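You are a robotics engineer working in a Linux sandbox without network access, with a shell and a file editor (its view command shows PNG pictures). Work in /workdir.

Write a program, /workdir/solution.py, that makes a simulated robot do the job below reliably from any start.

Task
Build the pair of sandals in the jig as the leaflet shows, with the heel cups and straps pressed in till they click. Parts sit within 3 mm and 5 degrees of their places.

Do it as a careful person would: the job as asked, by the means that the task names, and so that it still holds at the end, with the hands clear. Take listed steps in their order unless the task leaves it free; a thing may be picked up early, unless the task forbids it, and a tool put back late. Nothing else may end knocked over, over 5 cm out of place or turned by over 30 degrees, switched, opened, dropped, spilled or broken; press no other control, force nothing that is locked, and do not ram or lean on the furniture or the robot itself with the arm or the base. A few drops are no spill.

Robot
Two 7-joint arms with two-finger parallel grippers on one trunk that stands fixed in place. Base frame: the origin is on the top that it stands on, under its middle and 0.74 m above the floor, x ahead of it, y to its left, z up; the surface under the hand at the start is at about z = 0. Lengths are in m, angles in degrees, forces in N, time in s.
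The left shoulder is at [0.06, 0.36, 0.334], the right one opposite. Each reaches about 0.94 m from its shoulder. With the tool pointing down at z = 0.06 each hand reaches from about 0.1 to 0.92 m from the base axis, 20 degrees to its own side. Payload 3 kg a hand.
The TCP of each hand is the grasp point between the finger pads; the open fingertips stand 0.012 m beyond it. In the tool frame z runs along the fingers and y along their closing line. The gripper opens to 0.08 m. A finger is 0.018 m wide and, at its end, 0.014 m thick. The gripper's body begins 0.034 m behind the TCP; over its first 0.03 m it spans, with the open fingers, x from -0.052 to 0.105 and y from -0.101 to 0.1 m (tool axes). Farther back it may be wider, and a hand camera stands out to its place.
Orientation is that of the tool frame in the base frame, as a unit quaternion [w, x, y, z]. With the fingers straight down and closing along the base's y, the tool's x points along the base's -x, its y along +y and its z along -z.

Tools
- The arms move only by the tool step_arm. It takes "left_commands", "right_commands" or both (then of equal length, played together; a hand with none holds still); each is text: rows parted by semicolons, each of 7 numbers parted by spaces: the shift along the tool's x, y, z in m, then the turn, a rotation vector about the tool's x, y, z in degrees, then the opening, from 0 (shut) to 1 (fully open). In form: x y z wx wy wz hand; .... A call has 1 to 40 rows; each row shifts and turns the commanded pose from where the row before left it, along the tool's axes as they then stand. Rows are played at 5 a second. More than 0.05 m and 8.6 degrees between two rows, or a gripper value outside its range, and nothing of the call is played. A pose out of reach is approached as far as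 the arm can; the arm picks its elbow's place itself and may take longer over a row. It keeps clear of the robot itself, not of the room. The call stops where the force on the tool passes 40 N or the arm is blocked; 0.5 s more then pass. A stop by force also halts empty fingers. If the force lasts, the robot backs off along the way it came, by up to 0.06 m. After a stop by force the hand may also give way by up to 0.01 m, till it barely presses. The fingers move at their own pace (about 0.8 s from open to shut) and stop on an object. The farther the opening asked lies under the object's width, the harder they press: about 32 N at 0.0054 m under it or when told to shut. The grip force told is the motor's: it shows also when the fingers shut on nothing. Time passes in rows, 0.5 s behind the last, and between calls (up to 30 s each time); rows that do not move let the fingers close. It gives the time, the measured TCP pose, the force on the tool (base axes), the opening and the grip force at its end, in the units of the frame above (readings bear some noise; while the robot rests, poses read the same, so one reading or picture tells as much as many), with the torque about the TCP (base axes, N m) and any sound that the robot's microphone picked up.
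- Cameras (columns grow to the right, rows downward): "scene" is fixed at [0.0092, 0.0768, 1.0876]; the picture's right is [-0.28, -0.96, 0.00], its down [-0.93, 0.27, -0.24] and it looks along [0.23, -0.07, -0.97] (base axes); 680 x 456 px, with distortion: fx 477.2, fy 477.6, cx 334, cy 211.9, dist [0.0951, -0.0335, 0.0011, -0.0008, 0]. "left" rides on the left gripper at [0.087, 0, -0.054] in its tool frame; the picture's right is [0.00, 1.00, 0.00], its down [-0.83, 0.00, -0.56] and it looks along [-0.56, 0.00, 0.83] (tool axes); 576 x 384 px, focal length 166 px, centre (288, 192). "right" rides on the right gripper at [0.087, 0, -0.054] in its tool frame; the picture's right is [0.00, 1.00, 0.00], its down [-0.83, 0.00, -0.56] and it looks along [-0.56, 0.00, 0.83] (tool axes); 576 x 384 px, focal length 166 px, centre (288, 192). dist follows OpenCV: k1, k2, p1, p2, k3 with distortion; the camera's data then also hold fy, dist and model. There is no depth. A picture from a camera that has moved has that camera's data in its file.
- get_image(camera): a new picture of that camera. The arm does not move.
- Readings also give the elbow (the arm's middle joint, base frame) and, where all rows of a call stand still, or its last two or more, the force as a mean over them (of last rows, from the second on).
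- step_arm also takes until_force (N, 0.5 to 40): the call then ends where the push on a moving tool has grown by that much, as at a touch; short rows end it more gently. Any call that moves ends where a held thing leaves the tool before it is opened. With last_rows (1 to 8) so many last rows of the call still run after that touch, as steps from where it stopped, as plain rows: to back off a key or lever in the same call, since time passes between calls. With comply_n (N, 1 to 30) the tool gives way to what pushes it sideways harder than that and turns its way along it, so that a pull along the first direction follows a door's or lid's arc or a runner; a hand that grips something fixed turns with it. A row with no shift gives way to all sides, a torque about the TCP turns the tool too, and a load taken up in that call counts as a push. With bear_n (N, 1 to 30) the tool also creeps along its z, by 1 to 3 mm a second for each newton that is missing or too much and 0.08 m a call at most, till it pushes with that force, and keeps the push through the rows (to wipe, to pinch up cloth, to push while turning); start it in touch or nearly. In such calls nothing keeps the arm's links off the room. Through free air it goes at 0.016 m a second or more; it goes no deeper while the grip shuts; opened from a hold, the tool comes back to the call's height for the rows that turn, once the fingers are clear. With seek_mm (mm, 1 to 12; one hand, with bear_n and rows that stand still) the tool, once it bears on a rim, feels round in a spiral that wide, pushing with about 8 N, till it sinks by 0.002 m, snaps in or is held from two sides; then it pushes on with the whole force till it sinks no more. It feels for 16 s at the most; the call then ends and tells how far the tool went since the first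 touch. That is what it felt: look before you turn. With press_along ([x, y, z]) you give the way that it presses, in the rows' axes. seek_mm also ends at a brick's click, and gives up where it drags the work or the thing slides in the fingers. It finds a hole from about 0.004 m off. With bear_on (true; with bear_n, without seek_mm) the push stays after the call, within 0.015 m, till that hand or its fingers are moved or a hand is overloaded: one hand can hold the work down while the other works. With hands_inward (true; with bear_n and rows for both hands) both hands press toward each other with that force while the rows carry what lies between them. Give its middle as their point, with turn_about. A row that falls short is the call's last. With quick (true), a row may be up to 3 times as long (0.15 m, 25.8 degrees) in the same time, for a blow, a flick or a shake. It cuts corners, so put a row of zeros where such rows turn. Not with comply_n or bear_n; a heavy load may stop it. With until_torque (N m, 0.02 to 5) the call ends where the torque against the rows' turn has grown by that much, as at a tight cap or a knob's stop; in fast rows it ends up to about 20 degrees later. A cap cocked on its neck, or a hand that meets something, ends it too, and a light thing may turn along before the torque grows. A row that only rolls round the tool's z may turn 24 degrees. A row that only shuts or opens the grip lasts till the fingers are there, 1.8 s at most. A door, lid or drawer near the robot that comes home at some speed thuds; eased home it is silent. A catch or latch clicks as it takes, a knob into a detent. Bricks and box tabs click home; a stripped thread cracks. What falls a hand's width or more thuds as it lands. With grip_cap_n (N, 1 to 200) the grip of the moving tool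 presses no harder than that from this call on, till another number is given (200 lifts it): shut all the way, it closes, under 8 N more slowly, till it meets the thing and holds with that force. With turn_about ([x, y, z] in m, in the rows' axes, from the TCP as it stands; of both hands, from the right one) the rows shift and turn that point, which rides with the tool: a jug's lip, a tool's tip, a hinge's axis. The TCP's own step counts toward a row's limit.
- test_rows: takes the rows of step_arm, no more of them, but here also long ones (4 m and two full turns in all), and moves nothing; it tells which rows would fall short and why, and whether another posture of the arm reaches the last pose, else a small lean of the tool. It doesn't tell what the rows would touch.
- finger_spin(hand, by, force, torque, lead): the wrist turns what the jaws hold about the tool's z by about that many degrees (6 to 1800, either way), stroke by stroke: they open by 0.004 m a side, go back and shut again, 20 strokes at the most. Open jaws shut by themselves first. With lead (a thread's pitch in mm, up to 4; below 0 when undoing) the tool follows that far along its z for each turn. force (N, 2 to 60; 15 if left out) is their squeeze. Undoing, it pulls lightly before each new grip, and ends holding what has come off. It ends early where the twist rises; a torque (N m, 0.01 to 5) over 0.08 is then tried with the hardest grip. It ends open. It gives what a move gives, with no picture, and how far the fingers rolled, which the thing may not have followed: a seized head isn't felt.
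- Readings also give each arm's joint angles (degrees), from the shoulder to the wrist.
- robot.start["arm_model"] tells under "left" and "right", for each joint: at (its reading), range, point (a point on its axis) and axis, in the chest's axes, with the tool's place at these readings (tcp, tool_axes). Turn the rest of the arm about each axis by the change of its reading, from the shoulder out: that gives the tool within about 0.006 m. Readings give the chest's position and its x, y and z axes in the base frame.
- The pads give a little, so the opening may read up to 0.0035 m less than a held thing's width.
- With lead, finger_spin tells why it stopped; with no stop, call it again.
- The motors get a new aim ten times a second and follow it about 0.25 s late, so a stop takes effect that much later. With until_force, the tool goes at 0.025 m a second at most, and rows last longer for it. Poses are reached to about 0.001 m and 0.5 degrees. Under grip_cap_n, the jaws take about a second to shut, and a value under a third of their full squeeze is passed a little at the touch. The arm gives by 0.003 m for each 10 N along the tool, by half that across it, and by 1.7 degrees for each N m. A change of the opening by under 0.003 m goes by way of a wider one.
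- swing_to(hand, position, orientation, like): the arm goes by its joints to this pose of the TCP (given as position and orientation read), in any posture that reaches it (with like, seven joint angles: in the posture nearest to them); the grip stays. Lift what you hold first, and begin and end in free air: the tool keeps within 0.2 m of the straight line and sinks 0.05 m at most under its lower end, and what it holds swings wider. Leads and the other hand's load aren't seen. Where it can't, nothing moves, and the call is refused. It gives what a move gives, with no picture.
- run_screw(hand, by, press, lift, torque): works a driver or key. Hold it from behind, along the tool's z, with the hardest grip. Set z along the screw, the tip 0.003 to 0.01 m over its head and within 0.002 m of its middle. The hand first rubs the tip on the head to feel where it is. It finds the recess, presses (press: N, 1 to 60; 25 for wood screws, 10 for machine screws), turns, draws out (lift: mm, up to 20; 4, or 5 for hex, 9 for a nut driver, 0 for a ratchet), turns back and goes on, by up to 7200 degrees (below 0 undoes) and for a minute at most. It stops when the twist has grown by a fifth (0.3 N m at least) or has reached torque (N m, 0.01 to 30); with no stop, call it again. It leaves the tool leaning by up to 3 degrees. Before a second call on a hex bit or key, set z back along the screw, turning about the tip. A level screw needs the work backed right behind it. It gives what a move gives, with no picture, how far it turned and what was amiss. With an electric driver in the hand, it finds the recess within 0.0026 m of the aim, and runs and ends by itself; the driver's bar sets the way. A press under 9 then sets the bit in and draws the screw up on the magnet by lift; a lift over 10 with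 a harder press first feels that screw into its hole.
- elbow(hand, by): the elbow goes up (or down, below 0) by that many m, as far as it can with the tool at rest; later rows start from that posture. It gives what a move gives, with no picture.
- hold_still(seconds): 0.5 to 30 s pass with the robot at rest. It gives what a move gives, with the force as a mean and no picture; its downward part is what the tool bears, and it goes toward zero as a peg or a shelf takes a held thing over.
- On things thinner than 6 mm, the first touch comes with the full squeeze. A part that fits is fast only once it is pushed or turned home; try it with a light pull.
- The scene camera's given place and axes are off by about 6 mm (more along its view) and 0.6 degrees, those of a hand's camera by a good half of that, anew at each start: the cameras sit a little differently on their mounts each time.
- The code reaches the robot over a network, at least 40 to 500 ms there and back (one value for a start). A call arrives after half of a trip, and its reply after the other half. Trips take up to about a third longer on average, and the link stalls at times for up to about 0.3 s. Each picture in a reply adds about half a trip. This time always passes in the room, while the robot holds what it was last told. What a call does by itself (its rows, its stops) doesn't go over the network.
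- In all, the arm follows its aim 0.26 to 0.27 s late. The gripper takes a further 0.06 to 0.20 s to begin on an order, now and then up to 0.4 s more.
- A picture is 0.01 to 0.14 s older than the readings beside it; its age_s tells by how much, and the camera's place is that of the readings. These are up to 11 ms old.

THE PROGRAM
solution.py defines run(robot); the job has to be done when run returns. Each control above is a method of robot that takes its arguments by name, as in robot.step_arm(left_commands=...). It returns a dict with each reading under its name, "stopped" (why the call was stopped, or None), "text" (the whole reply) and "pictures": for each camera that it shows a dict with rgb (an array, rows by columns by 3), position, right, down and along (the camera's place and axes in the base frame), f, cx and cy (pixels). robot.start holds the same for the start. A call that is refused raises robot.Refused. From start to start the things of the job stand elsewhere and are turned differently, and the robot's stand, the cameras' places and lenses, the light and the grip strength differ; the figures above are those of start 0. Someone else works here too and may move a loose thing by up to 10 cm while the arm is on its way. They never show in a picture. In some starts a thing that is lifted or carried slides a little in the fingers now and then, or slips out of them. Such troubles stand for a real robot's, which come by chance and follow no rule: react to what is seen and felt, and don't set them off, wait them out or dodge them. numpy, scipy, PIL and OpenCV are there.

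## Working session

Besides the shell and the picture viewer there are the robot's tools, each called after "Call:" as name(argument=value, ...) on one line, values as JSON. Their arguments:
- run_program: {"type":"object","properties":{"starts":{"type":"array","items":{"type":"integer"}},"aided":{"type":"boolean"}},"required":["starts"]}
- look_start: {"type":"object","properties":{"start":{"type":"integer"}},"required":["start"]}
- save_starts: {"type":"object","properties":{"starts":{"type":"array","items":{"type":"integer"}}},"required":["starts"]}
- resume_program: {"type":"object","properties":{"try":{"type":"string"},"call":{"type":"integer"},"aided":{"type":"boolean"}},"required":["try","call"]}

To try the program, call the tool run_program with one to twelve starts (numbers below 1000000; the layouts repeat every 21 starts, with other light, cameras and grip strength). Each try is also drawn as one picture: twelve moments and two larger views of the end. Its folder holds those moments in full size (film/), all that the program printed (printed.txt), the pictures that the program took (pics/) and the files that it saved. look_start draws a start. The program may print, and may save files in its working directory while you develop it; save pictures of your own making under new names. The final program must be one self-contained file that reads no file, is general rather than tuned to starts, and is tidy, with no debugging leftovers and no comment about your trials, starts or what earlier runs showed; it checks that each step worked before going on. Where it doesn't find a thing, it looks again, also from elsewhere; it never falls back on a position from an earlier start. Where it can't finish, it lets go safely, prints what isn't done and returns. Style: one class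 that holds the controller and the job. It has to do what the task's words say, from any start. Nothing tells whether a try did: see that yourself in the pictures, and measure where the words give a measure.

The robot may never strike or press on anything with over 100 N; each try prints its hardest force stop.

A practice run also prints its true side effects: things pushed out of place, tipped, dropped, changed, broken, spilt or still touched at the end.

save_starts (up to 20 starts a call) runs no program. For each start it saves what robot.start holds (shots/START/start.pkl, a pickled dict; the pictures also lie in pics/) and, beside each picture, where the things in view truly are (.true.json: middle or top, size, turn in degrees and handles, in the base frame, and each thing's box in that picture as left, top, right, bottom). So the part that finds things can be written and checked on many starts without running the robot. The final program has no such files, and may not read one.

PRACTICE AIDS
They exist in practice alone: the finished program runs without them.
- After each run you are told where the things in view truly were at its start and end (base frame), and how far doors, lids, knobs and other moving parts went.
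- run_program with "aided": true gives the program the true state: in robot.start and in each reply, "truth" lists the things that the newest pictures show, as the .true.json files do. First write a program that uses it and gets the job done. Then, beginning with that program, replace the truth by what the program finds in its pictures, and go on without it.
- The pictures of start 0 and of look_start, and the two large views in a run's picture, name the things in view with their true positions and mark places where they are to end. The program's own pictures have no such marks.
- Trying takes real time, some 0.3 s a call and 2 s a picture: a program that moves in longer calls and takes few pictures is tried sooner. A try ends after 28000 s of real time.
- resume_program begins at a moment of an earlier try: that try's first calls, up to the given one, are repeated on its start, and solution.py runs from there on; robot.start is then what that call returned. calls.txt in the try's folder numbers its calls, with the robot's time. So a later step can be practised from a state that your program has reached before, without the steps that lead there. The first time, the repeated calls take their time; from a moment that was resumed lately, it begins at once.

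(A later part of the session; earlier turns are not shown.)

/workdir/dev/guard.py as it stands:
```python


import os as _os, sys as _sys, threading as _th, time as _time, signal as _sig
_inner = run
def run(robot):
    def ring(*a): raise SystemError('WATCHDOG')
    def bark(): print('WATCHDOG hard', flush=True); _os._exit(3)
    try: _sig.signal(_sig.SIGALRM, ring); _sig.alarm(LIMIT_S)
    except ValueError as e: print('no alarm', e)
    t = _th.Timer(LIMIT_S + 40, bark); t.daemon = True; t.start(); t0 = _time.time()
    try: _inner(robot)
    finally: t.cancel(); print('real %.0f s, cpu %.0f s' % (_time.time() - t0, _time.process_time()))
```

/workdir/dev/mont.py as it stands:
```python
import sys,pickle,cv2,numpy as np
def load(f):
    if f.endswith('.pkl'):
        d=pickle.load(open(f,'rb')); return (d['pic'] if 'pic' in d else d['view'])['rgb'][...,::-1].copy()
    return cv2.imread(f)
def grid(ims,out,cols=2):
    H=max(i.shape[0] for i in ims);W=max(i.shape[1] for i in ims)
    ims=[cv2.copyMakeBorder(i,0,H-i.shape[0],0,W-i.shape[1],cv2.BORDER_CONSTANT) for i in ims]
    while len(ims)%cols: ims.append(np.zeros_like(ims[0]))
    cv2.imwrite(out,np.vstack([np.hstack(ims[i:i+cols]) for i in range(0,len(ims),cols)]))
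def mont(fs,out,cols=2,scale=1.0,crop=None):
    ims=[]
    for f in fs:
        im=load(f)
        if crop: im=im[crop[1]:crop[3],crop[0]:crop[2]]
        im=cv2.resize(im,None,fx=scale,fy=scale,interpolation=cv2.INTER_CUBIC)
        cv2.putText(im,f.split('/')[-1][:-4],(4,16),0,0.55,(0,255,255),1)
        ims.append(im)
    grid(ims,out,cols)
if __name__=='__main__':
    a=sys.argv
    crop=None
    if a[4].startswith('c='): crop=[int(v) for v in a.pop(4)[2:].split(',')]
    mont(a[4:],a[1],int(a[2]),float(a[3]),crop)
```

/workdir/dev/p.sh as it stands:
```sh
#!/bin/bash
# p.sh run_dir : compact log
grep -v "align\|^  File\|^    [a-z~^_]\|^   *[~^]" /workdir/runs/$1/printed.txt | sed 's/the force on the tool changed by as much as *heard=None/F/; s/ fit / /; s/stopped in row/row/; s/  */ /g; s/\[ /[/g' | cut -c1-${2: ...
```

```bash
cd /workdir; sed -i 's/^    try: _inner(robot)$/    try: _inner(robot)\n    except SystemError as e: print("DEV STOP", e)/' dev/guard.py; for s in 8 2 3; do echo "#### $s"; grep calibrated runs/017_start$s/printed.txt | cut -c1-330; dev/p.sh 017_start$s 125 | grep -v "^ c[0-9]" | sed -n '/cushion from call/,$p' | head -24; done; grep -h "Trying\|refused" runs/017_*/printed.txt | sort | uniq -c; R=runs/017_start8; python3 dev/mont.py v/a.png 2 1 $R/f05[1-9].jpg $R/f061.jpg
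```

```text
#### 8
   97 c51  calibrated [0.9018 0.9036 0.8889 0.8769 0.9089 0.9162 0.816  0.8721 0.8531 0.8072 0.8454 0.5358 0.4451 0.     0.9047 0.8742 0.8651 0.     0.8795 0.8645] [ 0.367  -0.0103 -0.0005  0.0005  0.0006 -0.0003] [-0.0013 -0.0054  0.0029  0.0048 -0.0057  0.0051] [-0.0008  0.0003  0.0063 -0.0067  0.0001  0.0026]
==== left cushion from call 211
 363 c211 pick plan right 12 68.71 onward 48.08 width 0.026 tool z [0.001 0.0015 -1. ]
 379 c218 f046 left cushion 0.8403 doubt 2.401 moved 5.825 [-112.4 158.9 11.6 -0.3 0.3 1. ]
 385 c221 gripped right 0.0247 0.026 [-0.0005 -0.0004 0.0003 -0.0035 0.0029 0.0057] [1.0, -0.6, 0.6]
 389 c224 f047 left cushion 0.7541 doubt 2.872 moved 2.9 [-110.8 161.4 75.1 -0.2 -0. 1.1]
 399 c231 f048 left cushion 0.5956 doubt 0.6825 moved 0.2089 [-62.2 52.2 58.6 -0.6 0. 19.5]
 399 c231 f049 left cushion 0.5873 doubt 2.715 moved 12.86 [-63. 42.4 65.2 -0.3 11.3 120.9]
 410 c236 f050 left cushion 0.7057 doubt 0.8826 moved 2.463 [-62.5 50.4 59.9 -2.4 0.5 19.6]
Trying again: the cushion has moved in the fingers.
 measure:1517 <- place:1540 <- complete:1623
 419 c243 f051 left cushion 0.6544 doubt 2.595 moved 0.5904 [-62.4 52.3 58.3 0.4 0. -0.2]
 419 c243 f052 left footbed 0.8448 doubt 0.2389 moved 0.8348 [1. 52.1 36. -0.1 0. -0.2]
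Trying again: the cushion has turned in the fingers.
 place:1542 <- complete:1623
 435 c252 f053 left cushion 0.605 doubt 0.7053 moved 1.767 [-61.5 53.3 58.5 0.8 -0.1 -20.2]
 435 c252 f054 left footbed 0.8957 doubt 0.1857 moved 0.4939 [0.9 52.4 35.9 -0. 0.1 -0.1]
 439 c255 f055 left cushion 0.6239 doubt 2.505 moved 4.453 [-62.7 48.9 46.6 -0.5 0.3 -2.1]
 439 c255 f056 left footbed 0.9029 doubt 0.2186 moved 0.3126 [1.2 52.2 35.9 0. 0.1 -0.1]
 442 c258 f057 left cushion 0.7254 doubt 0.6287 moved 3.455 [-62.2 49. 45. -3.7 0.7 -19.8]
 442 c258 f058 left footbed 0.889 doubt 0.223 moved 0.272 [1.4 52.2 35.9 -0.1 0. -0.2]
 446 c260 lowered row 2 (right hand): 7.155 [0.4, 0.1, 1.2] 
 449 c265 f059 left cushion 0.7096 doubt 0.613 moved 0.3492 [-61.4 51.2 51.4 -1.3 0.1 -20.4]
 449 c265 f060 left footbed 0.8792 doubt 0.2008 moved 0.4949 [1. 52.2 35.8 -0.1 0.1 -0.1]
 453 c268 f061 left cushion 0.6906 doubt 0.6042 moved 0.5965 [-61.8 51.3 43.6 0. -0.6 -20.1]
#### 2
   80 c47  calibrated [0.9107 0.8077 0.8864 0.9009 0.7969 0.9163 0.7868 0.8602 0.9114 0.788  0.7481 0.8483 0.7649 0.7038 0.9068 0.8777 0.4909 0.     0.     0.8566] [ 0.3675 -0.0099 -0.0006  0.0011 -0.0008 -0.0006] [ 0.001   0.0014  0.0037 -0.0009  0.0027  0.0043] [ 0.005   0.0008  0.0048 -0.0067  0.0052 -0.001 ]
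==== right cushion from call 220
 340 c220 pick plan left 13 79.62 onward 48.28 width 0.026 tool z [0.001 0.0007 -1. ]
Trying again: the right arm found no way to its goal.
 travel:1066 <- park:1108 <- pick:1416 <- complete:1636
 340 c220 pick plan left 17 80.58 onward 48.28 width 0.026 tool z [0.001 0.0007 -1. ]
Trying again: the right arm found no way to its goal.
 travel:1066 <- park:1108 <- pick:1416 <- complete:1636
 340 c220 pick plan left 24 83.22 onward 48.28 width 0.026 tool z [0.001 0.0007 -1. ]
 375 c230 f049 right cushion 0.796 doubt 2.542 moved 5.723 [-116.5 -150.9 11.5 -0.3 -0.1 2.6]
 380 c233 gripped left 0.0241 0.026 [-0.0003 -0.0002 0. 0.0014 -0.0033 0.0009] [-0.6, 0.2, 0.0]
 384 c236 f050 right cushion 0.8037 doubt 3.006 moved 3.858 [-118. -147.7 75.1 -0. -0.5 -0.3]
 395 c243 f051 right cushion 0.5692 doubt 0.7815 moved 0.5557 [-63.4 -51.1 59.5 0.3 0.1 160. ]
 395 c243 f052 right cushion 0.721 doubt 2.875 moved 14.16 [-65.6 -41. 66.7 10. -0.4 67.6]
 395 c243 f053 right footbed 0.8704 doubt 0.2093 moved 0.373 [-0.2 -52.7 35.8 0.1 0. -0.3]
Trying again: the cushion has turned in the fingers.
 place:1542 <- complete:1623
 395 c243 offers 0 None
Trying again: the cushion could not be handed over.
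 offer:1486 <- complete:1625
 427 c256 f054 right cushion 0.5316 doubt 1.893 moved 3.591 [-214.7 77.4 6.8 0. 0.1 1.6]
 427 c256 f055 right cushion 0.7112 doubt 2.062 moved 6.865 [-214.4 77.6 -0.9 -8.5 -0.8 3.2]
 427 c256 pick plan right 18 158 onward 37.25 width 0.026 tool z [0.0186 -0.147 -0.989 ]
 445 c263 f056 right cushion 0.8266 doubt 2.131 moved 4.501 [-214.6 79.2 -4.3 -0.3 0.1 -1.5]
 450 c266 gripped right 0.0241 0.026 [0.0005 0.0007 0.0008 0.0012 0.0045 -0.001 ] [0.7, 0.0, 0.1]
#### 3
   92 c50  calibrated [0.9208 0.8554 0.7413 0.8205 0.7848 0.9202 0.9196 0.8003 0.7807 0.7828 0.8878 0.     0.     0.4648 0.9149 0.8519 0.565  0.9065 0.835  0.886 ] [ 0.3672 -0.1092 -0.0007  0.0018 -0.0006 -0.0002] [ 0.0033 -0.0009  0.0038 -0.0045  0.0013  0.0003] [ 0.0044  0.0012 -0.0002 -0.0042 -0.0009 -0.004 ]
==== left cushion from call 286
 507 c286 pick plan left 25 73.17 onward 48.2 width 0.026 tool z [0.0021 0.0039 -1. ]
 526 c293 f054 left cushion 0.8411 doubt 2.497 moved 5.42 [-113.2 151. 11.6 0.3 0.3 1. ]
 531 c296 gripped left 0.0247 0.026 [0.0004 -0.0002 0.0003 -0.0013 -0.0025 -0.0005] [0.4, -0.1, -0.1]
 536 c299 f055 left cushion 0.8365 doubt 2.26 moved 1.882 [-112.7 150.2 77.1 1.8 0.5 1. ]
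 543 c305 f056 left cushion 0.6928 doubt 0.6978 moved 5.083 [-62.2 56. 61.1 3.7 1.3 -19.5]
 543 c305 f057 left footbed 0.7902 doubt 0.2363 moved 2.407 [-0. 51.2 36.1 0.1 0.2 0.3]
Trying again: the cushion has turned in the fingers.
 place:1542 <- complete:1623
 543 c305 offers 0 None
Trying again: the cushion could not be handed over.
 offer:1486 <- complete:1625
real 559 s, cpu 129 s
Traceback (most recent call last):
RuntimeError: the cushion could not be handed over

During handling of the above exception, another exception occurred:

Traceback (most recent call last):
SystemError: too many troubles
      1       refused c271 swing_to it found no way there; nothing moved [-28. -34.  67. 121. 109. -20.  -0.]
      3 Trying again: the cushion could not be handed over.
      1 Trying again: the cushion has moved in the fingers.
      5 Trying again: the cushion has turned in the fingers.
      1 Trying again: the footbed slipped out of the right hand.
      1 Trying again: the left arm found no way to its goal.
      1 Trying again: the midsole slipped out of the right hand.
      3 Trying again: the right arm found no way to its goal.
```

View /workdir/v/a.png

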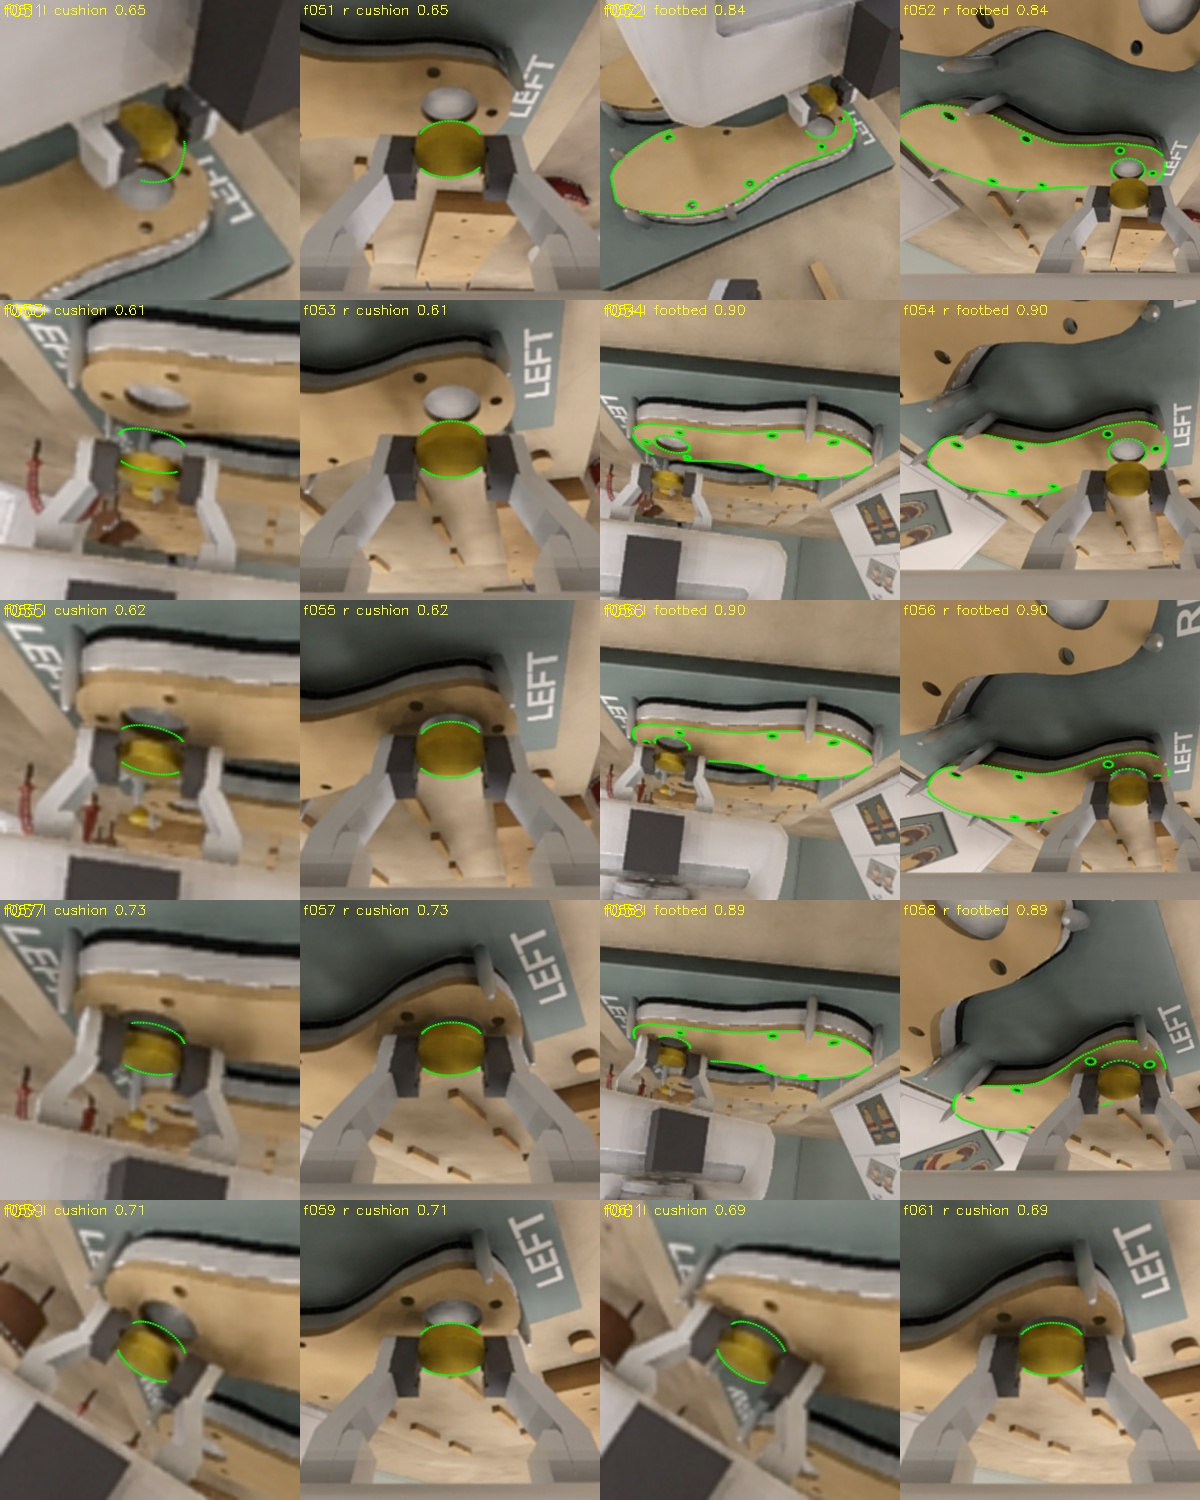

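```bash
cd /workdir; wc -l src/*.py dev/*; cat src/00_head.py src/10_things.py
```

```text
   196 src/00_head.py
   239 src/10_things.py
   411 src/20_vision.py
   312 src/30_motion.py
   530 src/40_job.py
    14 dev/a1.py
    58 dev/base.py
    31 dev/c1.py
     2 dev/cal1r.npy
    24 dev/crop.py
    13 dev/e1.py
    29 dev/e2.py
    40 dev/e3.py
   107 dev/e4.py
    26 dev/geo.py
    13 dev/guard.py
    21 dev/k1.py
    71 dev/kin.py
    16 dev/layouts.py
    61 dev/log.py
    18 dev/m1.py
    57 dev/m2.py
    57 dev/m2b.py
    16 dev/m3.py
    22 dev/m4.py
    42 dev/m5.py
    48 dev/m6.py
     4 dev/mk.sh
    25 dev/mock.py
    24 dev/mont.py
    51 dev/off.py
    81 dev/outl.npz
     3 dev/p.sh
    40 dev/p1.py
    26 dev/p2.py
    25 dev/p3.py
    30 dev/p4.py
   110 dev/proto.py
   123 dev/shapefit.py
     2 dev/shapes.pkl
    14 dev/sub.py
  3032 total
"""Builds the pair of child's sandals in the jig, step by step as the leaflet shows."""
import math
from types import SimpleNamespace

import cv2
import numpy as np
from scipy import ndimage, signal
from scipy.spatial import cKDTree
from scipy.spatial.transform import Rotation

inv = np.linalg.inv
norm = np.linalg.norm
HANDS = ('left', 'right')
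OTHER = {'left': 'right', 'right': 'left'}
SIDE = {'left': 1, 'right': -1}


# ---------------------------------------------------------------- poses (4 x 4 matrices)

def shift(x=0.0, y=0.0, z=0.0):
    pose = np.eye(4)
    pose[:3, 3] = x, y, z
    return pose


def turn(axis, degrees):
    pose = np.eye(4)
    pose[:3, :3] = Rotation.from_euler(axis, degrees, degrees=True).as_matrix()
    return pose


def nudge(vector):
    """The pose of a shift and a rotation vector."""
    pose = shift(*vector[:3])
    pose[:3, :3] = Rotation.from_rotvec(vector[3:6]).as_matrix()
    return pose


def vector_of(pose):
    return np.r_[pose[:3, 3], Rotation.from_matrix(pose[:3, :3]).as_rotvec()]


def frames(origin, y, z):
    """Poses from their origins and their y and z axes."""
    origin, y, z = np.broadcast_arrays(origin, y, z)
    poses = np.zeros(origin.shape[:-1] + (4, 4))
    poses[..., :3, :] = np.stack([np.cross(y, z), y, z, origin], -1)
    poses[..., 3, 3] = 1
    return poses


def unit(vectors):
    return vectors / np.maximum(norm(vectors, axis=-1, keepdims=True), 1e-12)


def gap(a, b):
    """Distance and angle (degrees) between two poses."""
    step = vector_of(inv(a) @ b)
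    return norm(step[:3]), math.degrees(norm(step[3:]))


def apply(pose, points):
    return points @ np.swapaxes(pose[..., :3, :3], -1, -2) + pose[..., None, :3, 3]


def box_distance(points, boxes):
    """Signed distance of points from the nearest of some boxes (low corner, high corner)."""
    x, y, z = np.ascontiguousarray(np.moveaxis(points, -1, 0), np.float32)
    nearest = np.full(x.shape, np.inf, np.float32)
    for low, high in np.asarray(boxes, np.float32):
        dx, dy, dz = (np.maximum(low[i] - v, v - high[i]) for i, v in enumerate((x, y, z)))
        outside = np.sqrt(np.maximum(dx, 0) ** 2 + np.maximum(dy, 0) ** 2 + np.maximum(dz, 0) ** 2)
        nearest = np.minimum(nearest, outside + np.minimum(np.maximum(np.maximum(dx, dy), dz), 0))
    return nearest


def box_edges(low, high, spacing):
    """Points along the twelve edges of a box."""
    axes = [np.linspace(a, b, max(2, round((b - a) / spacing) + 1)) for a, b in zip(low, high)]
    grid = np.stack(np.meshgrid(*axes, indexing='ij'), -1).reshape(-1, 3)
    return grid[(np.isclose(grid, low) | np.isclose(grid, high)).sum(1) >= 2]


# ---------------------------------------------------------------- the arms (the left one mirrors the right)

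DOWN = np.diag([-1.0, 1.0, -1.0, 1.0])
MIRROR = np.diag([1.0, -1.0, 1.0, 1.0])
SHOULDER = shift(.06, -.36, .334)
FLANGE = shift(z=.207) @ turn('z', 180)
LINKS = [turn('x', twist) @ shift(a, 0, d) for a, d, twist in
         ((0, 0, 0), (0, 0, -90), (0, .316, 90), (.0825, 0, 90), (-.0825, .384, -90), (0, 0, 90), (.088, 0, 90))]
LIMITS = np.array([[-160, 160], [-96, 96], [-160, 160], [10, 173], [-160, 160], [-20, 175], [-204, 114]], float)
READY = np.array([0, -25, 0, 150, 0, 55, 0], float)
BALLS = [np.array(balls) for balls in (      # x, y, z, radius of the spheres that fill each link
    [(0, 0, -.17, .059), (0, 0, -.125, .058), (0, -.02, -.07, .058), (0, -.035, 0, .058), (0, -.072, 0, .055)],
    [(0, 0, .035, .058), (0, 0, .072, .055), (0, -.07, .025, .058), (0, -.12, 0, .058), (0, -.165, 0, .057)],
    [(0, 0, -.105, .057), (.01, .005, -.06, .055), (.05, .03, -.025, .054), (.0825, .025, 0, .054),
     (.0825, .06, 0, .052)],
    [(0, 0, .025, .054), (0, 0, .06, .052), (-.04, .03, .03, .054), (-.0825, .06, 0, .055), (-.0825, .1, 0, .056)],
    [(0, 0, -.225, .056), (0, .04, -.18, .046), (0, .075, -.14, .034), (0, .085, -.1, .032), (0, .09, -.055, .036),
     (0, .078, 0, .05), (0, .035, 0, .05)],
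    [(0, 0, .005, .049), (.045, 0, .005, .045), (.088, .035, 0, .046), (.088, -.012, 0, .046)],
    [(0, 0, .068, .046), (0, .045, .08, .028), (0, .068, .083, .022)])]
RADII = np.concatenate([balls[:, 3] for balls in BALLS])
LINK_OF = np.concatenate([[i] * len(balls) for i, balls in enumerate(BALLS)])
FEET = np.array([(.06 + x, .36 * side + y, z, r) for side in (1, -1) for x, y, z, r in
                 ((0, 0, .01, .073), (0, 0, .06, .067), (0, 0, .11, .062), (-.01, .06, 0, .035),
                  (-.01, -.06, 0, .035), (-.07, 0, .04, .085))])
MAST = np.array([(0, 0, z, .03) for z in np.arange(.2, 1.0, .04)] + [(0, 0, 1.0, .12)]
                + [(.005, 0, z, .055) for z in (.01, .05, .09, .13)] + [(.04, 0, .13, .035)])
PALM = [((-.032, -.102, -.105), (.032, .102, -.034)), ((-.052, -.014, -.066), (-.03, .014, -.038)),
        ((.072, -.015, -.078), (.107, .015, -.040)), ((.03, -.006, -.095), (.08, .006, -.06)),
        ((-.012, -.1, -.125), (.012, .1, -.105))]
TIP = .013
FINGER = [((-.009, 0, 0), (.009, .016, TIP)), ((-.0095, 0, -.011), (.0095, .021, 0)),
          ((-.0105, .001, -.036), (.0105, .0265, -.011))]
WIDEST = .08
LENS = shift(.087, 0, -.054) @ turn('y', -34.25) @ turn('z', 90)


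def link(i, angle):
    pose = np.zeros(np.shape(angle) + (4, 4))
    pose[..., 0, 0] = pose[..., 1, 1] = np.cos(angle)
    pose[..., 1, 0] = np.sin(angle)
    pose[..., 0, 1] = -np.sin(angle)
    pose[..., 2, 2] = pose[..., 3, 3] = 1
    return LINKS[i] @ pose


def forward(hand, joints):
    """The tool's pose and the middles of the links' spheres at these joint readings."""
    angles = np.radians(np.asarray(joints, float) * [1, 1, 1, -1, 1, -1, 1] + [0, 0, 0, 0, 0, 180, 0])
    pose, middles = SHOULDER if hand == 'right' else MIRROR @ SHOULDER, []
    for i, balls in enumerate(BALLS):
        pose = pose @ link(i, angles[..., i])
        middles.append(apply(pose, balls[:, :3]))
    return pose @ (FLANGE if hand == 'right' else FLANGE @ MIRROR), np.concatenate(middles, -2)


def inverse(hand, tools, last=np.arange(-203, 114, 8)):
    """All postures for some tool poses, for given readings of the last joint: (index of the pose, readings)."""
    tools = np.reshape(tools, (-1, 4, 4))
    if hand == 'left':
        tools = MIRROR @ tools @ MIRROR
    q7 = np.radians(last)
    wrist = ((inv(SHOULDER) @ tools @ inv(FLANGE))[:, None] @ inv(link(6, q7))).reshape(-1, 4, 4)
    index, q7 = np.repeat(np.arange(len(tools)), len(q7)), np.tile(q7, len(tools))
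    back = -np.einsum('nji,nj->ni', wrist[:, :3, :3], wrist[:, :3, 3])
    upper, lower = math.hypot(.0825, .316), math.hypot(.0825, .384)
    upper_at, lower_at = math.atan2(-.316, -.0825), math.atan2(.384, -.0825)
    bend = (upper ** 2 + lower ** 2 - (back ** 2).sum(1)) / (2 * upper * lower)
    q4 = (upper_at - lower_at + np.arccos(np.clip(bend, -1, 1)) + np.pi) % (2 * np.pi) - np.pi
    across, along = upper * np.cos(upper_at - q4) + .0825, upper * np.sin(upper_at - q4) - .384
    lean = along / np.maximum(np.hypot(back[:, 0], back[:, 1]), 1e-9)
    k = np.flatnonzero((np.abs(bend) < 1) & (np.abs(lean) < 1))
    branch, k = np.repeat([1, -1], len(k)), np.tile(k, 2)
    q6 = (np.arctan2(back[k, 0], back[k, 1]) + branch * np.arccos(lean[k]) + 1) % (2 * np.pi) - 1
    sixth = link(5, q6)[:, :3, :3]
    seen = np.einsum('nij,nj->ni', sixth, back[k])
    q5 = (np.arctan2(0, across[k]) - np.arctan2(seen[:, 1], seen[:, 0]) + np.pi) % (2 * np.pi) - np.pi
    third = wrist[k, :3, :3] @ np.swapaxes(link(3, q4[k])[:, :3, :3] @ link(4, q5)[:, :3, :3] @ sixth, 1, 2)
    joints = np.degrees(np.vstack([np.stack([
        np.arctan2(sign * third[:, 1, 2], sign * third[:, 0, 2]), sign * np.arccos(np.clip(third[:, 2, 2], -1, 1)),
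        np.arctan2(sign * third[:, 2, 1], -sign * third[:, 2, 0]), -q4[k], q5, np.pi - q6, q7[k]], 1)
        for sign in (1, -1)]))
    allowed = ((joints > LIMITS[:, 0]) & (joints < LIMITS[:, 1])).all(1)
    return np.tile(index[k], 2)[allowed], joints[allowed]


def hand_boxes(opening):
    finger = np.array(FINGER) + [0, opening / 2, 0]
    return np.concatenate([PALM, finger, np.sort(finger * [1, -1, 1], 1)])


def hand_distance(points, opening):
    """How far points (tool frame; one set for each opening) are from the hand."""
    folded = np.array(points, np.float32)
    folded[..., 1] = np.abs(folded[..., 1]) - np.asarray(opening)[..., None] / 2
    return np.minimum(box_distance(points, PALM), box_distance(folded, FINGER))


PALM_POINTS = np.vstack([box_edges(*box, .026) for box in PALM[:3]])
FINGER_POINTS = np.vstack([box_edges(*box, .007 + .003 * i) for i, box in enumerate(FINGER)])
HAND_POINTS = np.vstack([PALM_POINTS, FINGER_POINTS, FINGER_POINTS * [1, -1, 1]])
HAND_SPREAD = np.repeat([(0, 0, 0), (0, .5, 0), (0, -.5, 0)], [len(PALM_POINTS)] + 2 * [len(FINGER_POINTS)], 0)


def hand_points(opening):
    return HAND_POINTS + HAND_SPREAD * np.asarray(opening)[..., None, None]


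def ball_gaps(middles, radii, others, other_radii):
    """The least distance between two sets of spheres, for many postures."""
    square = ((middles ** 2).sum(-1)[..., :, None] + (others ** 2).sum(-1)[..., None, :]
              - 2 * middles @ np.swapaxes(others, -1, -2))
    return (np.sqrt(np.maximum(square, 0)) - radii[:, None] - other_radii).min((-1, -2))


# ---------------------------------------------------------------- the kit (x to the toes, z up; left sandal)

MM = .001
OUTLINE = MM * np.array([
    (-92.8, -4.8), (-92, -8.5), (-90.5, -13.5), (-87.9, -19.2), (-85.6, -22), (-79.7, -25.9), (-74.7, -27.6),
    (-65.8, -28.1), (-51.8, -27.7), (-44.8, -26.3), (-36.8, -24.1), (-29.8, -22.8), (-15.8, -21), (-8.7, -20.8),
    (-2.6, -22.1), (4.4, -25), (13.4, -29.3), (25.3, -36.4), (29.2, -38.1), (35.1, -39.2), (48.2, -39.7),
    (56.2, -39), (61.2, -37.4), (71.1, -33.1), (77, -29.7), (83.2, -25.7), (88.2, -20.8), (90.3, -17.9),
    (92.5, -13), (92.6, 6), (92.1, 8), (89.7, 12.1), (83.3, 18.5), (75.3, 24.2), (64.4, 30.9), (56.3, 34.9),
    (50.3, 36.7), (42.3, 38.4), (31.3, 39.3), (24.2, 38.4), (14.2, 36.2), (5.2, 33.6), (-1.8, 31), (-10.8, 28.8),
    (-21.8, 27.7), (-30.8, 27.1), (-52.7, 28), (-66.8, 27.6), (-73.8, 26.7), (-79.8, 24.4), (-85.5, 20.8),
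    (-88.2, 17.1), (-90.6, 12), (-92.5, 5)])
PEG_HOLES = MM * np.array([(-84.1, -.7, 3.05), (-53.6, -21.2, 3.05), (-53.6, 19.8, 3.05), (11, 29.2, 3.25),
                           (11, -21.8, 3.25), (51.7, 29.4, 3.25), (51.7, -32.7, 3.25)])
CUSHION_HOLE = MM * np.array([-63, -.7, 14])
PEG = .0183
SOLES = {'outsole': .006, 'midsole': .009, 'footbed': .005}
PEGGED = ('heel cup', 'instep strap', 'toe strap')
STEPS = (*SOLES, 'cushion', *PEGGED)
SEATS = {'outsole': (0, .0527, .021), 'midsole': (0, .0527, .027), 'footbed': (0, .0527, .036),     # in the jig
         'cushion': (-.063, -.0007, 0), 'heel cup': (-.06605, -.0007, .005),                          # on the footbed
         'instep strap': (.011, .0037, .005), 'toe strap': (.0517, -.00165, .005)}
ENTRY = {'outsole': .029, 'midsole': .023, 'footbed': .014, 'cushion': .005} | dict.fromkeys(PEGGED, PEG)
SYMMETRY = {'cushion': 20, 'instep strap': 180, 'toe strap': 180}
TINTS = {'jig': (.4, .4, .4), 'outsole': (-.4, -.4, -.4), 'midsole': (0, .3, .8), 'footbed': (1, .2, -.8),
         'cushion': (.5, .5, -1), 'heel cup': (.75, -2.4, 1.05), 'instep strap': (1, -.8, -.2),
         'toe strap': (-1, .2, .8)}    # the colour weights that fall across each thing's outline


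def both_sides(boxes):
    boxes = np.array(boxes, float)
    return np.concatenate([boxes, np.sort(boxes * [1, -1, 1], 1)])


# The bench, from the table under the jig's middle: the table, the board, the jig's plate, then on both
# sides a rack, the soles' two rails and a cushion's stand. Beyond it lies what the arms keep out of.
BENCH = np.concatenate([
    [((-2, -2, -1), (2, 2, 0)), ((-.155, -.43, -.01), (.155, .43, .009)), ((-.12, -.105, 0), (.12, .105, .021))],
    both_sides([((-.151, .19, 0), (-.074, .42, .029)), ((-.018, .148, 0), (-.01, .408, .017)),
                ((.09, .148, 0), (.098, .408, .017)), ((-.123, .147, 0), (-.107, .163, .017))])])
BEYOND = [((.36, -2, -1), (2, 2, 2)), ((-2, -2, -1), (2, -.63, 2)), ((-2, .585, -1), (2, 2, .05)),
          ((-2, .76, -1), (2, 2, .3))]
PINS = both_sides([((x - .003, .0497 + y, .02), (x + .003, .0557 + y, .05)) for x, y in MM * np.array(
    [(85.3, -27.8), (85.3, 21.7), (30.5, -41.6), (30.5, 42.9), (-89, -23.1), (-89, 22.4)])])
JIG_BALLS = np.array([(*pin.mean(0)[:2], z, .003) for pin in PINS for z in (.03, .039, .047)]
                     + [(*p, 0) for p in box_edges(*BENCH[2], .03) if p[2] > .02])
RACK_POINTS = np.array([p for box in BENCH[3:] for p in box_edges(*box, .03) if p[2] > .02])


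def room_distance(points):
    """How far points (bench frame) are from the bench, the leaning leaflet and the room around them."""
    x, y, z = np.moveaxis(points, -1, 0)
    leaflet = np.maximum(np.maximum(.94 * (.168 + .36 * z - x), z - .27), np.abs(y) - .38)
    nearest = np.minimum(box_distance(points, BEYOND), np.minimum(leaflet, z - .029))
    low = z < .07
    nearest[low] = np.minimum(box_distance(points[low], np.concatenate([BENCH, BEYOND])), leaflet[low])
    return nearest


def ring(x, y, radius, z, corners=12):
    angles = np.linspace(0, 2 * np.pi, corners, endpoint=False)
    return np.c_[x + radius * np.cos(angles), y + radius * np.sin(angles), np.full(corners, z)]


def solid_edges(sections):
    """The edges of a solid swept through cross-sections, as rows of start, end and the two faces' normals."""
    after = np.roll(sections, -1, 1)
    sides = unit(np.cross(after[:-1] + after[1:] - sections[:-1] - sections[1:],
                          sections[1:] + after[1:] - sections[:-1] - after[:-1]))
    sides *= np.sign(((sections[:-1] - sections[:-1].mean(1, keepdims=True)) * sides).sum((1, 2)))[:, None, None]
    caps = [np.broadcast_to(unit((sections[i] - sections[j]).mean(0)), (1,) + sections.shape[1:])
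            for i, j in ((0, 1), (-1, -2))]
    faces = np.concatenate([caps[0], sides, caps[1]])
    return np.concatenate([np.stack([sections[:-1], sections[1:], sides, np.roll(sides, 1, 1)], 2),
                           np.stack([sections, after, faces[:-1], faces[1:]], 2)]).reshape(-1, 4, 3)


def line_edges(loop, hollow=False):
    """The edges of a loop on a top face; they show from every side above it."""
    after = np.roll(loop, -1, 0)
    outward = unit(np.cross(after - loop, (0, 0, 1)))
    outward *= np.sign(((loop - loop.mean(0)) * outward).sum()) * (-1 if hollow else 1)
    return np.stack([loop, after, outward * .01 + (0, 0, 1), outward * .01 - (0, 0, 1)], 1)


def along(edges, spacing):
    """Evenly spaced points on edges, and the edge that each lies on."""
    counts = np.maximum(1, np.round(norm(edges[:, 1] - edges[:, 0], axis=1) / spacing)).astype(int)
    index = np.repeat(np.arange(len(edges)), counts)
    share = np.concatenate([(np.arange(count) + .5) / count for count in counts])[:, None]
    return edges[index, 0] * (1 - share) + edges[index, 1] * share, index


def thinned(points, spacing):
    """The points that are left where none may be nearer to another than this."""
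    tree, keep = cKDTree(points), np.ones(len(points), bool)
    for i, point in enumerate(points):
        if keep[i]:
            keep[tree.query_ball_point(point, spacing)] = False
            keep[i] = True
    return points[keep]


def make_model(kind, edges, skin=(), solids=(), pegs=(), spacing=.0015):
    """A thing's shape: sampled edges to fit to pictures, and points on its skin to keep the hands off."""
    posts = [np.array([ring(x, y, .0023, 0), ring(x, y, .0023, .003 - PEG), ring(x, y, .001, -PEG)]) for x, y in pegs]
    every = np.concatenate([edges] + [solid_edges(post) for post in posts])
    points, index = along(every, spacing)
    body = np.vstack([points[index < len(edges)], np.reshape(skin, (-1, 3))])
    tips = np.reshape([(x, y, -PEG) for x, y in pegs], (-1, 3))
    fine = np.vstack([tips, body, points[index >= len(edges)]])
    return SimpleNamespace(
        kind=kind, points=points, tangents=unit(every[index, 1] - every[index, 0]), faces=every[index, 2:],
        on_peg=index >= len(edges), solids=list(solids), posts=posts, tips=tips, spacing=spacing,
        tints=np.where(index[:, None] < len(edges), TINTS[kind], TINTS['outsole']),
        body=thinned(body, .006), cloud=thinned(fine, .005 if pegs else .009), fine=thinned(fine, .0015),
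        middle=(body.min(0) + body.max(0)) / 2)


def swept_model(kind, solids, pegs):
    skin = [along(np.stack([solid, np.roll(solid, -1, 1)], 2).reshape(-1, 2, 3), .002)[0] for solid in solids]
    return make_model(kind, np.concatenate([solid_edges(solid) for solid in solids]), np.vstack(skin), solids, pegs)


def grasps_round(model, middle, closing, depths, cost, reach=.04):
    """Grasps that close along an axis on a point, coming from all round that axis."""
    first = unit(np.cross(closing, (1, 0, 0) if abs(closing[0]) < .9 else (0, 1, 0)))
    angles = np.radians(np.arange(0, 360, 15))[:, None]
    ways = first * np.cos(angles) + np.cross(closing, first) * np.sin(angles)
    for depth in depths:
        for tool in frames(middle - ways * (.002 + depth), closing, ways):
            yield from grasps_at(model, tool, cost + 1500 * depth, reach)


def grasps_at(model, tool, cost, reach=.04):
    """The grasp at a tool pose, centred on what lies between the pads, with the camera to either side."""
    local = apply(inv(tool), model.fine)
    held = local[(np.abs(local - (0, 0, .002)) < (.009, reach, .01)).all(1), 1]
    if len(held) < 6 or np.ptp(held) > max(.0085, 4 * reach - .04):
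        return
    width, centre = np.ptp(held), (held.max() + held.min()) / 2
    opening, local = min(width + .014, WIDEST - .001), local - (0, centre, 0)
    passing = np.concatenate([local[::2] + (0, 0, back) for back in (0, .012, .03)])
    if hand_distance(local, width).min() > -.0008 and hand_distance(passing, opening).min() > .0025:
        for flip in (0, 180):
            yield tool @ shift(y=centre) @ turn('z', flip), width, opening, cost + 4000 * width * (width < .01)


def with_grasps(model, *sets):
    tools, widths, openings, costs = map(np.array, zip(*(grasp for grasps in sets for grasp in grasps)))
    model.grasps = SimpleNamespace(tools=tools, widths=widths, openings=openings, costs=costs)
    return model


def strap_model(kind, span, height):
    """An arched band on two flanged feet, each with a peg."""
    angles = np.linspace(0, np.pi, 400)
    arch = np.c_[0 * angles, span * np.sign(np.cos(angles)) * np.abs(np.cos(angles)) ** .77,
                 .0023 + (height - .0023) * np.abs(np.sin(angles)) ** .77]
    length = np.r_[0, np.cumsum(norm(np.diff(arch, axis=0), axis=1))]
    arch = np.stack([np.interp(np.linspace(0, length[-1], 25), length, axis) for axis in arch.T], 1)
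    outward = unit(np.cross(np.gradient(arch, axis=0), (1, 0, 0)))
    corners = ((1, 1), (-1, 1), (-1, -1), (1, -1))
    band = np.stack([arch + (.01 * a, 0, 0) + outward * .0015 * b for a, b in corners], 1)
    feet = [np.array([[(.0097 * a, y + .004 * b, z) for a, b in corners] for z in (0, .0023)]) for y in (span, -span)]
    model = swept_model(kind, [band] + feet, [(0, span), (0, -span)])
    model.top = arch[12] + (0, 0, .0015)
    across = [grasps_round(model, arch[i], np.array([1.0, 0, 0]), (0, .004), 2.5 * abs(i - 12))
              for i in range(3, 22, 3)]
    pinches = [grasps_round(model, arch[i], outward[i], (.003, .006), 0, .009)
               for i in (3, 4, 6, 10, 12, 14, 18, 20, 21)]
    return with_grasps(model, *across, *pinches, grasps_at(model, shift(z=TIP + .0045) @ DOWN, 25))


def cup_model():
    """A wall bent to a U, highest at the back, on three pegs."""
    angles = np.radians(np.arange(0, 91, 15))
    half = np.r_[np.c_[2 - 20.15 * np.cos(angles), 20.45 * np.sin(angles), 0 * angles],
                 [(x, 20.5, 0) for x in (5.5, 9, 12.4, 15.9, 19.3)]]
    line = MM * np.r_[half[:0:-1] * (1, -1, 1), half]
    heights = MM * np.array([32.1, 31.4, 30.5, 29.7, 28.9, 26.4, 23.9, 22.6, 21.6, 19.1, 15.5, 11.9])
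    rise = np.r_[heights[:0:-1], heights][:, None] * (0, 0, 1)
    outward = unit(np.cross((0, 0, 1), np.gradient(line, axis=0)))
    wall = np.stack([line + outward * .00215 * a + rise * b for a, b in ((1, 0), (1, 1), (-1, 1), (-1, 0))], 1)
    model = swept_model('heel cup', [wall], [(-.018, 0), (.0124, .0205), (.0124, -.0205)])
    model.top = np.array([-.013, 0, .0321])
    across = [grasps_round(model, MM * np.array(point), np.array([0, 1.0, 0]), (0, .004), 0)
              for point in ((4, 0, 14), (7, 0, 10))]
    pinches = [grasps_round(model, line[i] + rise[i] - (0, 0, .009), outward[i], (0, .003), 10, .009)
               for i in (4, 7, 9, 11, 13, 15, 18)]
    edgeways = [grasps_round(model, line[i] + rise[i] / 2, np.array([0, 0, 1.0]), (0,), 60) for i in (6, 8, 14, 16)]
    return with_grasps(model, *across, *pinches, *edgeways)


def sole_model(kind, side):
    """A flat sole with its holes, gripped across the waist."""
    mirror, thickness = (1, SIDE[side], 1), SOLES[kind]
    bottom = np.c_[OUTLINE, np.zeros(len(OUTLINE))] * mirror
    top = bottom + (0, 0, thickness)
    holes = {'outsole': [], 'midsole': PEG_HOLES, 'footbed': [*PEG_HOLES, CUSHION_HOLE]}[kind]
    rim = solid_edges(np.array([bottom, top]))[len(top):] if kind == 'outsole' else line_edges(top)
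    edges = np.concatenate([rim] + [line_edges(ring(*hole * mirror, thickness, 14 if hole[2] < .01 else 36), True)
                                    for hole in holes])
    skin = [bottom] + [top * (1, share, 1) for share in (-.6, -.2, .2, .6)]
    model = make_model(kind, edges, np.vstack(skin), spacing=.002)
    model.outline, model.inside = top, top * (.45, .5, 1)
    model.boxes = np.array([((a, -half, 0), (b, half, thickness - .0015))
                            for a, b, half in ((-.094, 0, .029), (0, .07, .04), (.07, .094, .031))])
    return with_grasps(model, *(
        grasps_at(model, shift(x, 0, TIP + tips) @ turn('z', yaw * SIDE[side]) @ DOWN, cost + 12000 * (tips + .0015))
        for x, yaw, cost in ((-.018, 3.7, 0), (-.058, 0, 60)) for tips in (-.0015, .0015)))


def cushion_model():
    disc = np.array([ring(0, 0, .013, z, 36) for z in (0, .008)])
    model = make_model('cushion', solid_edges(disc), disc[1] * (.4, .4, 1), [disc])
    return with_grasps(model, *(grasps_at(model, shift(z=TIP + tips) @ turn('z', yaw) @ DOWN, cost)
                                for yaw in range(0, 180, 20) for tips, cost in ((.0025, 0), (.005, 60))))


def jig_model():
    """The jig's dark plate with its two light footprints."""
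    prints = [np.c_[(OUTLINE + (0, .0527)) * (1, side), np.full(len(OUTLINE), .021)] for side in (1, -1)]
    plate = np.array([(.1192 * a, .1042 * b, .021) for a, b in ((1, 1), (-1, 1), (-1, -1), (1, -1))])
    rim = solid_edges(np.array([plate * (1, 1, 0), plate]))[8:]
    model = make_model('jig', np.concatenate([line_edges(loop) for loop in prints] + [rim]), spacing=.003)
    model.tints[(np.abs(model.points[:, :2]) > plate[0, :2] - .001).any(1)] = -1, 0, .3
    model.outline = plate
    return model


def make_models():
    """The model of each thing, under its kind and the sandal's side."""
    shared = [cushion_model(), cup_model(), strap_model('instep strap', .0255, .0397),
              strap_model('toe strap', .0311, .0266)]
    models = {(model.kind, side): model for model in shared for side in HANDS}
    return models | {(kind, side): sole_model(kind, side) for kind in SOLES for side in HANDS}
```

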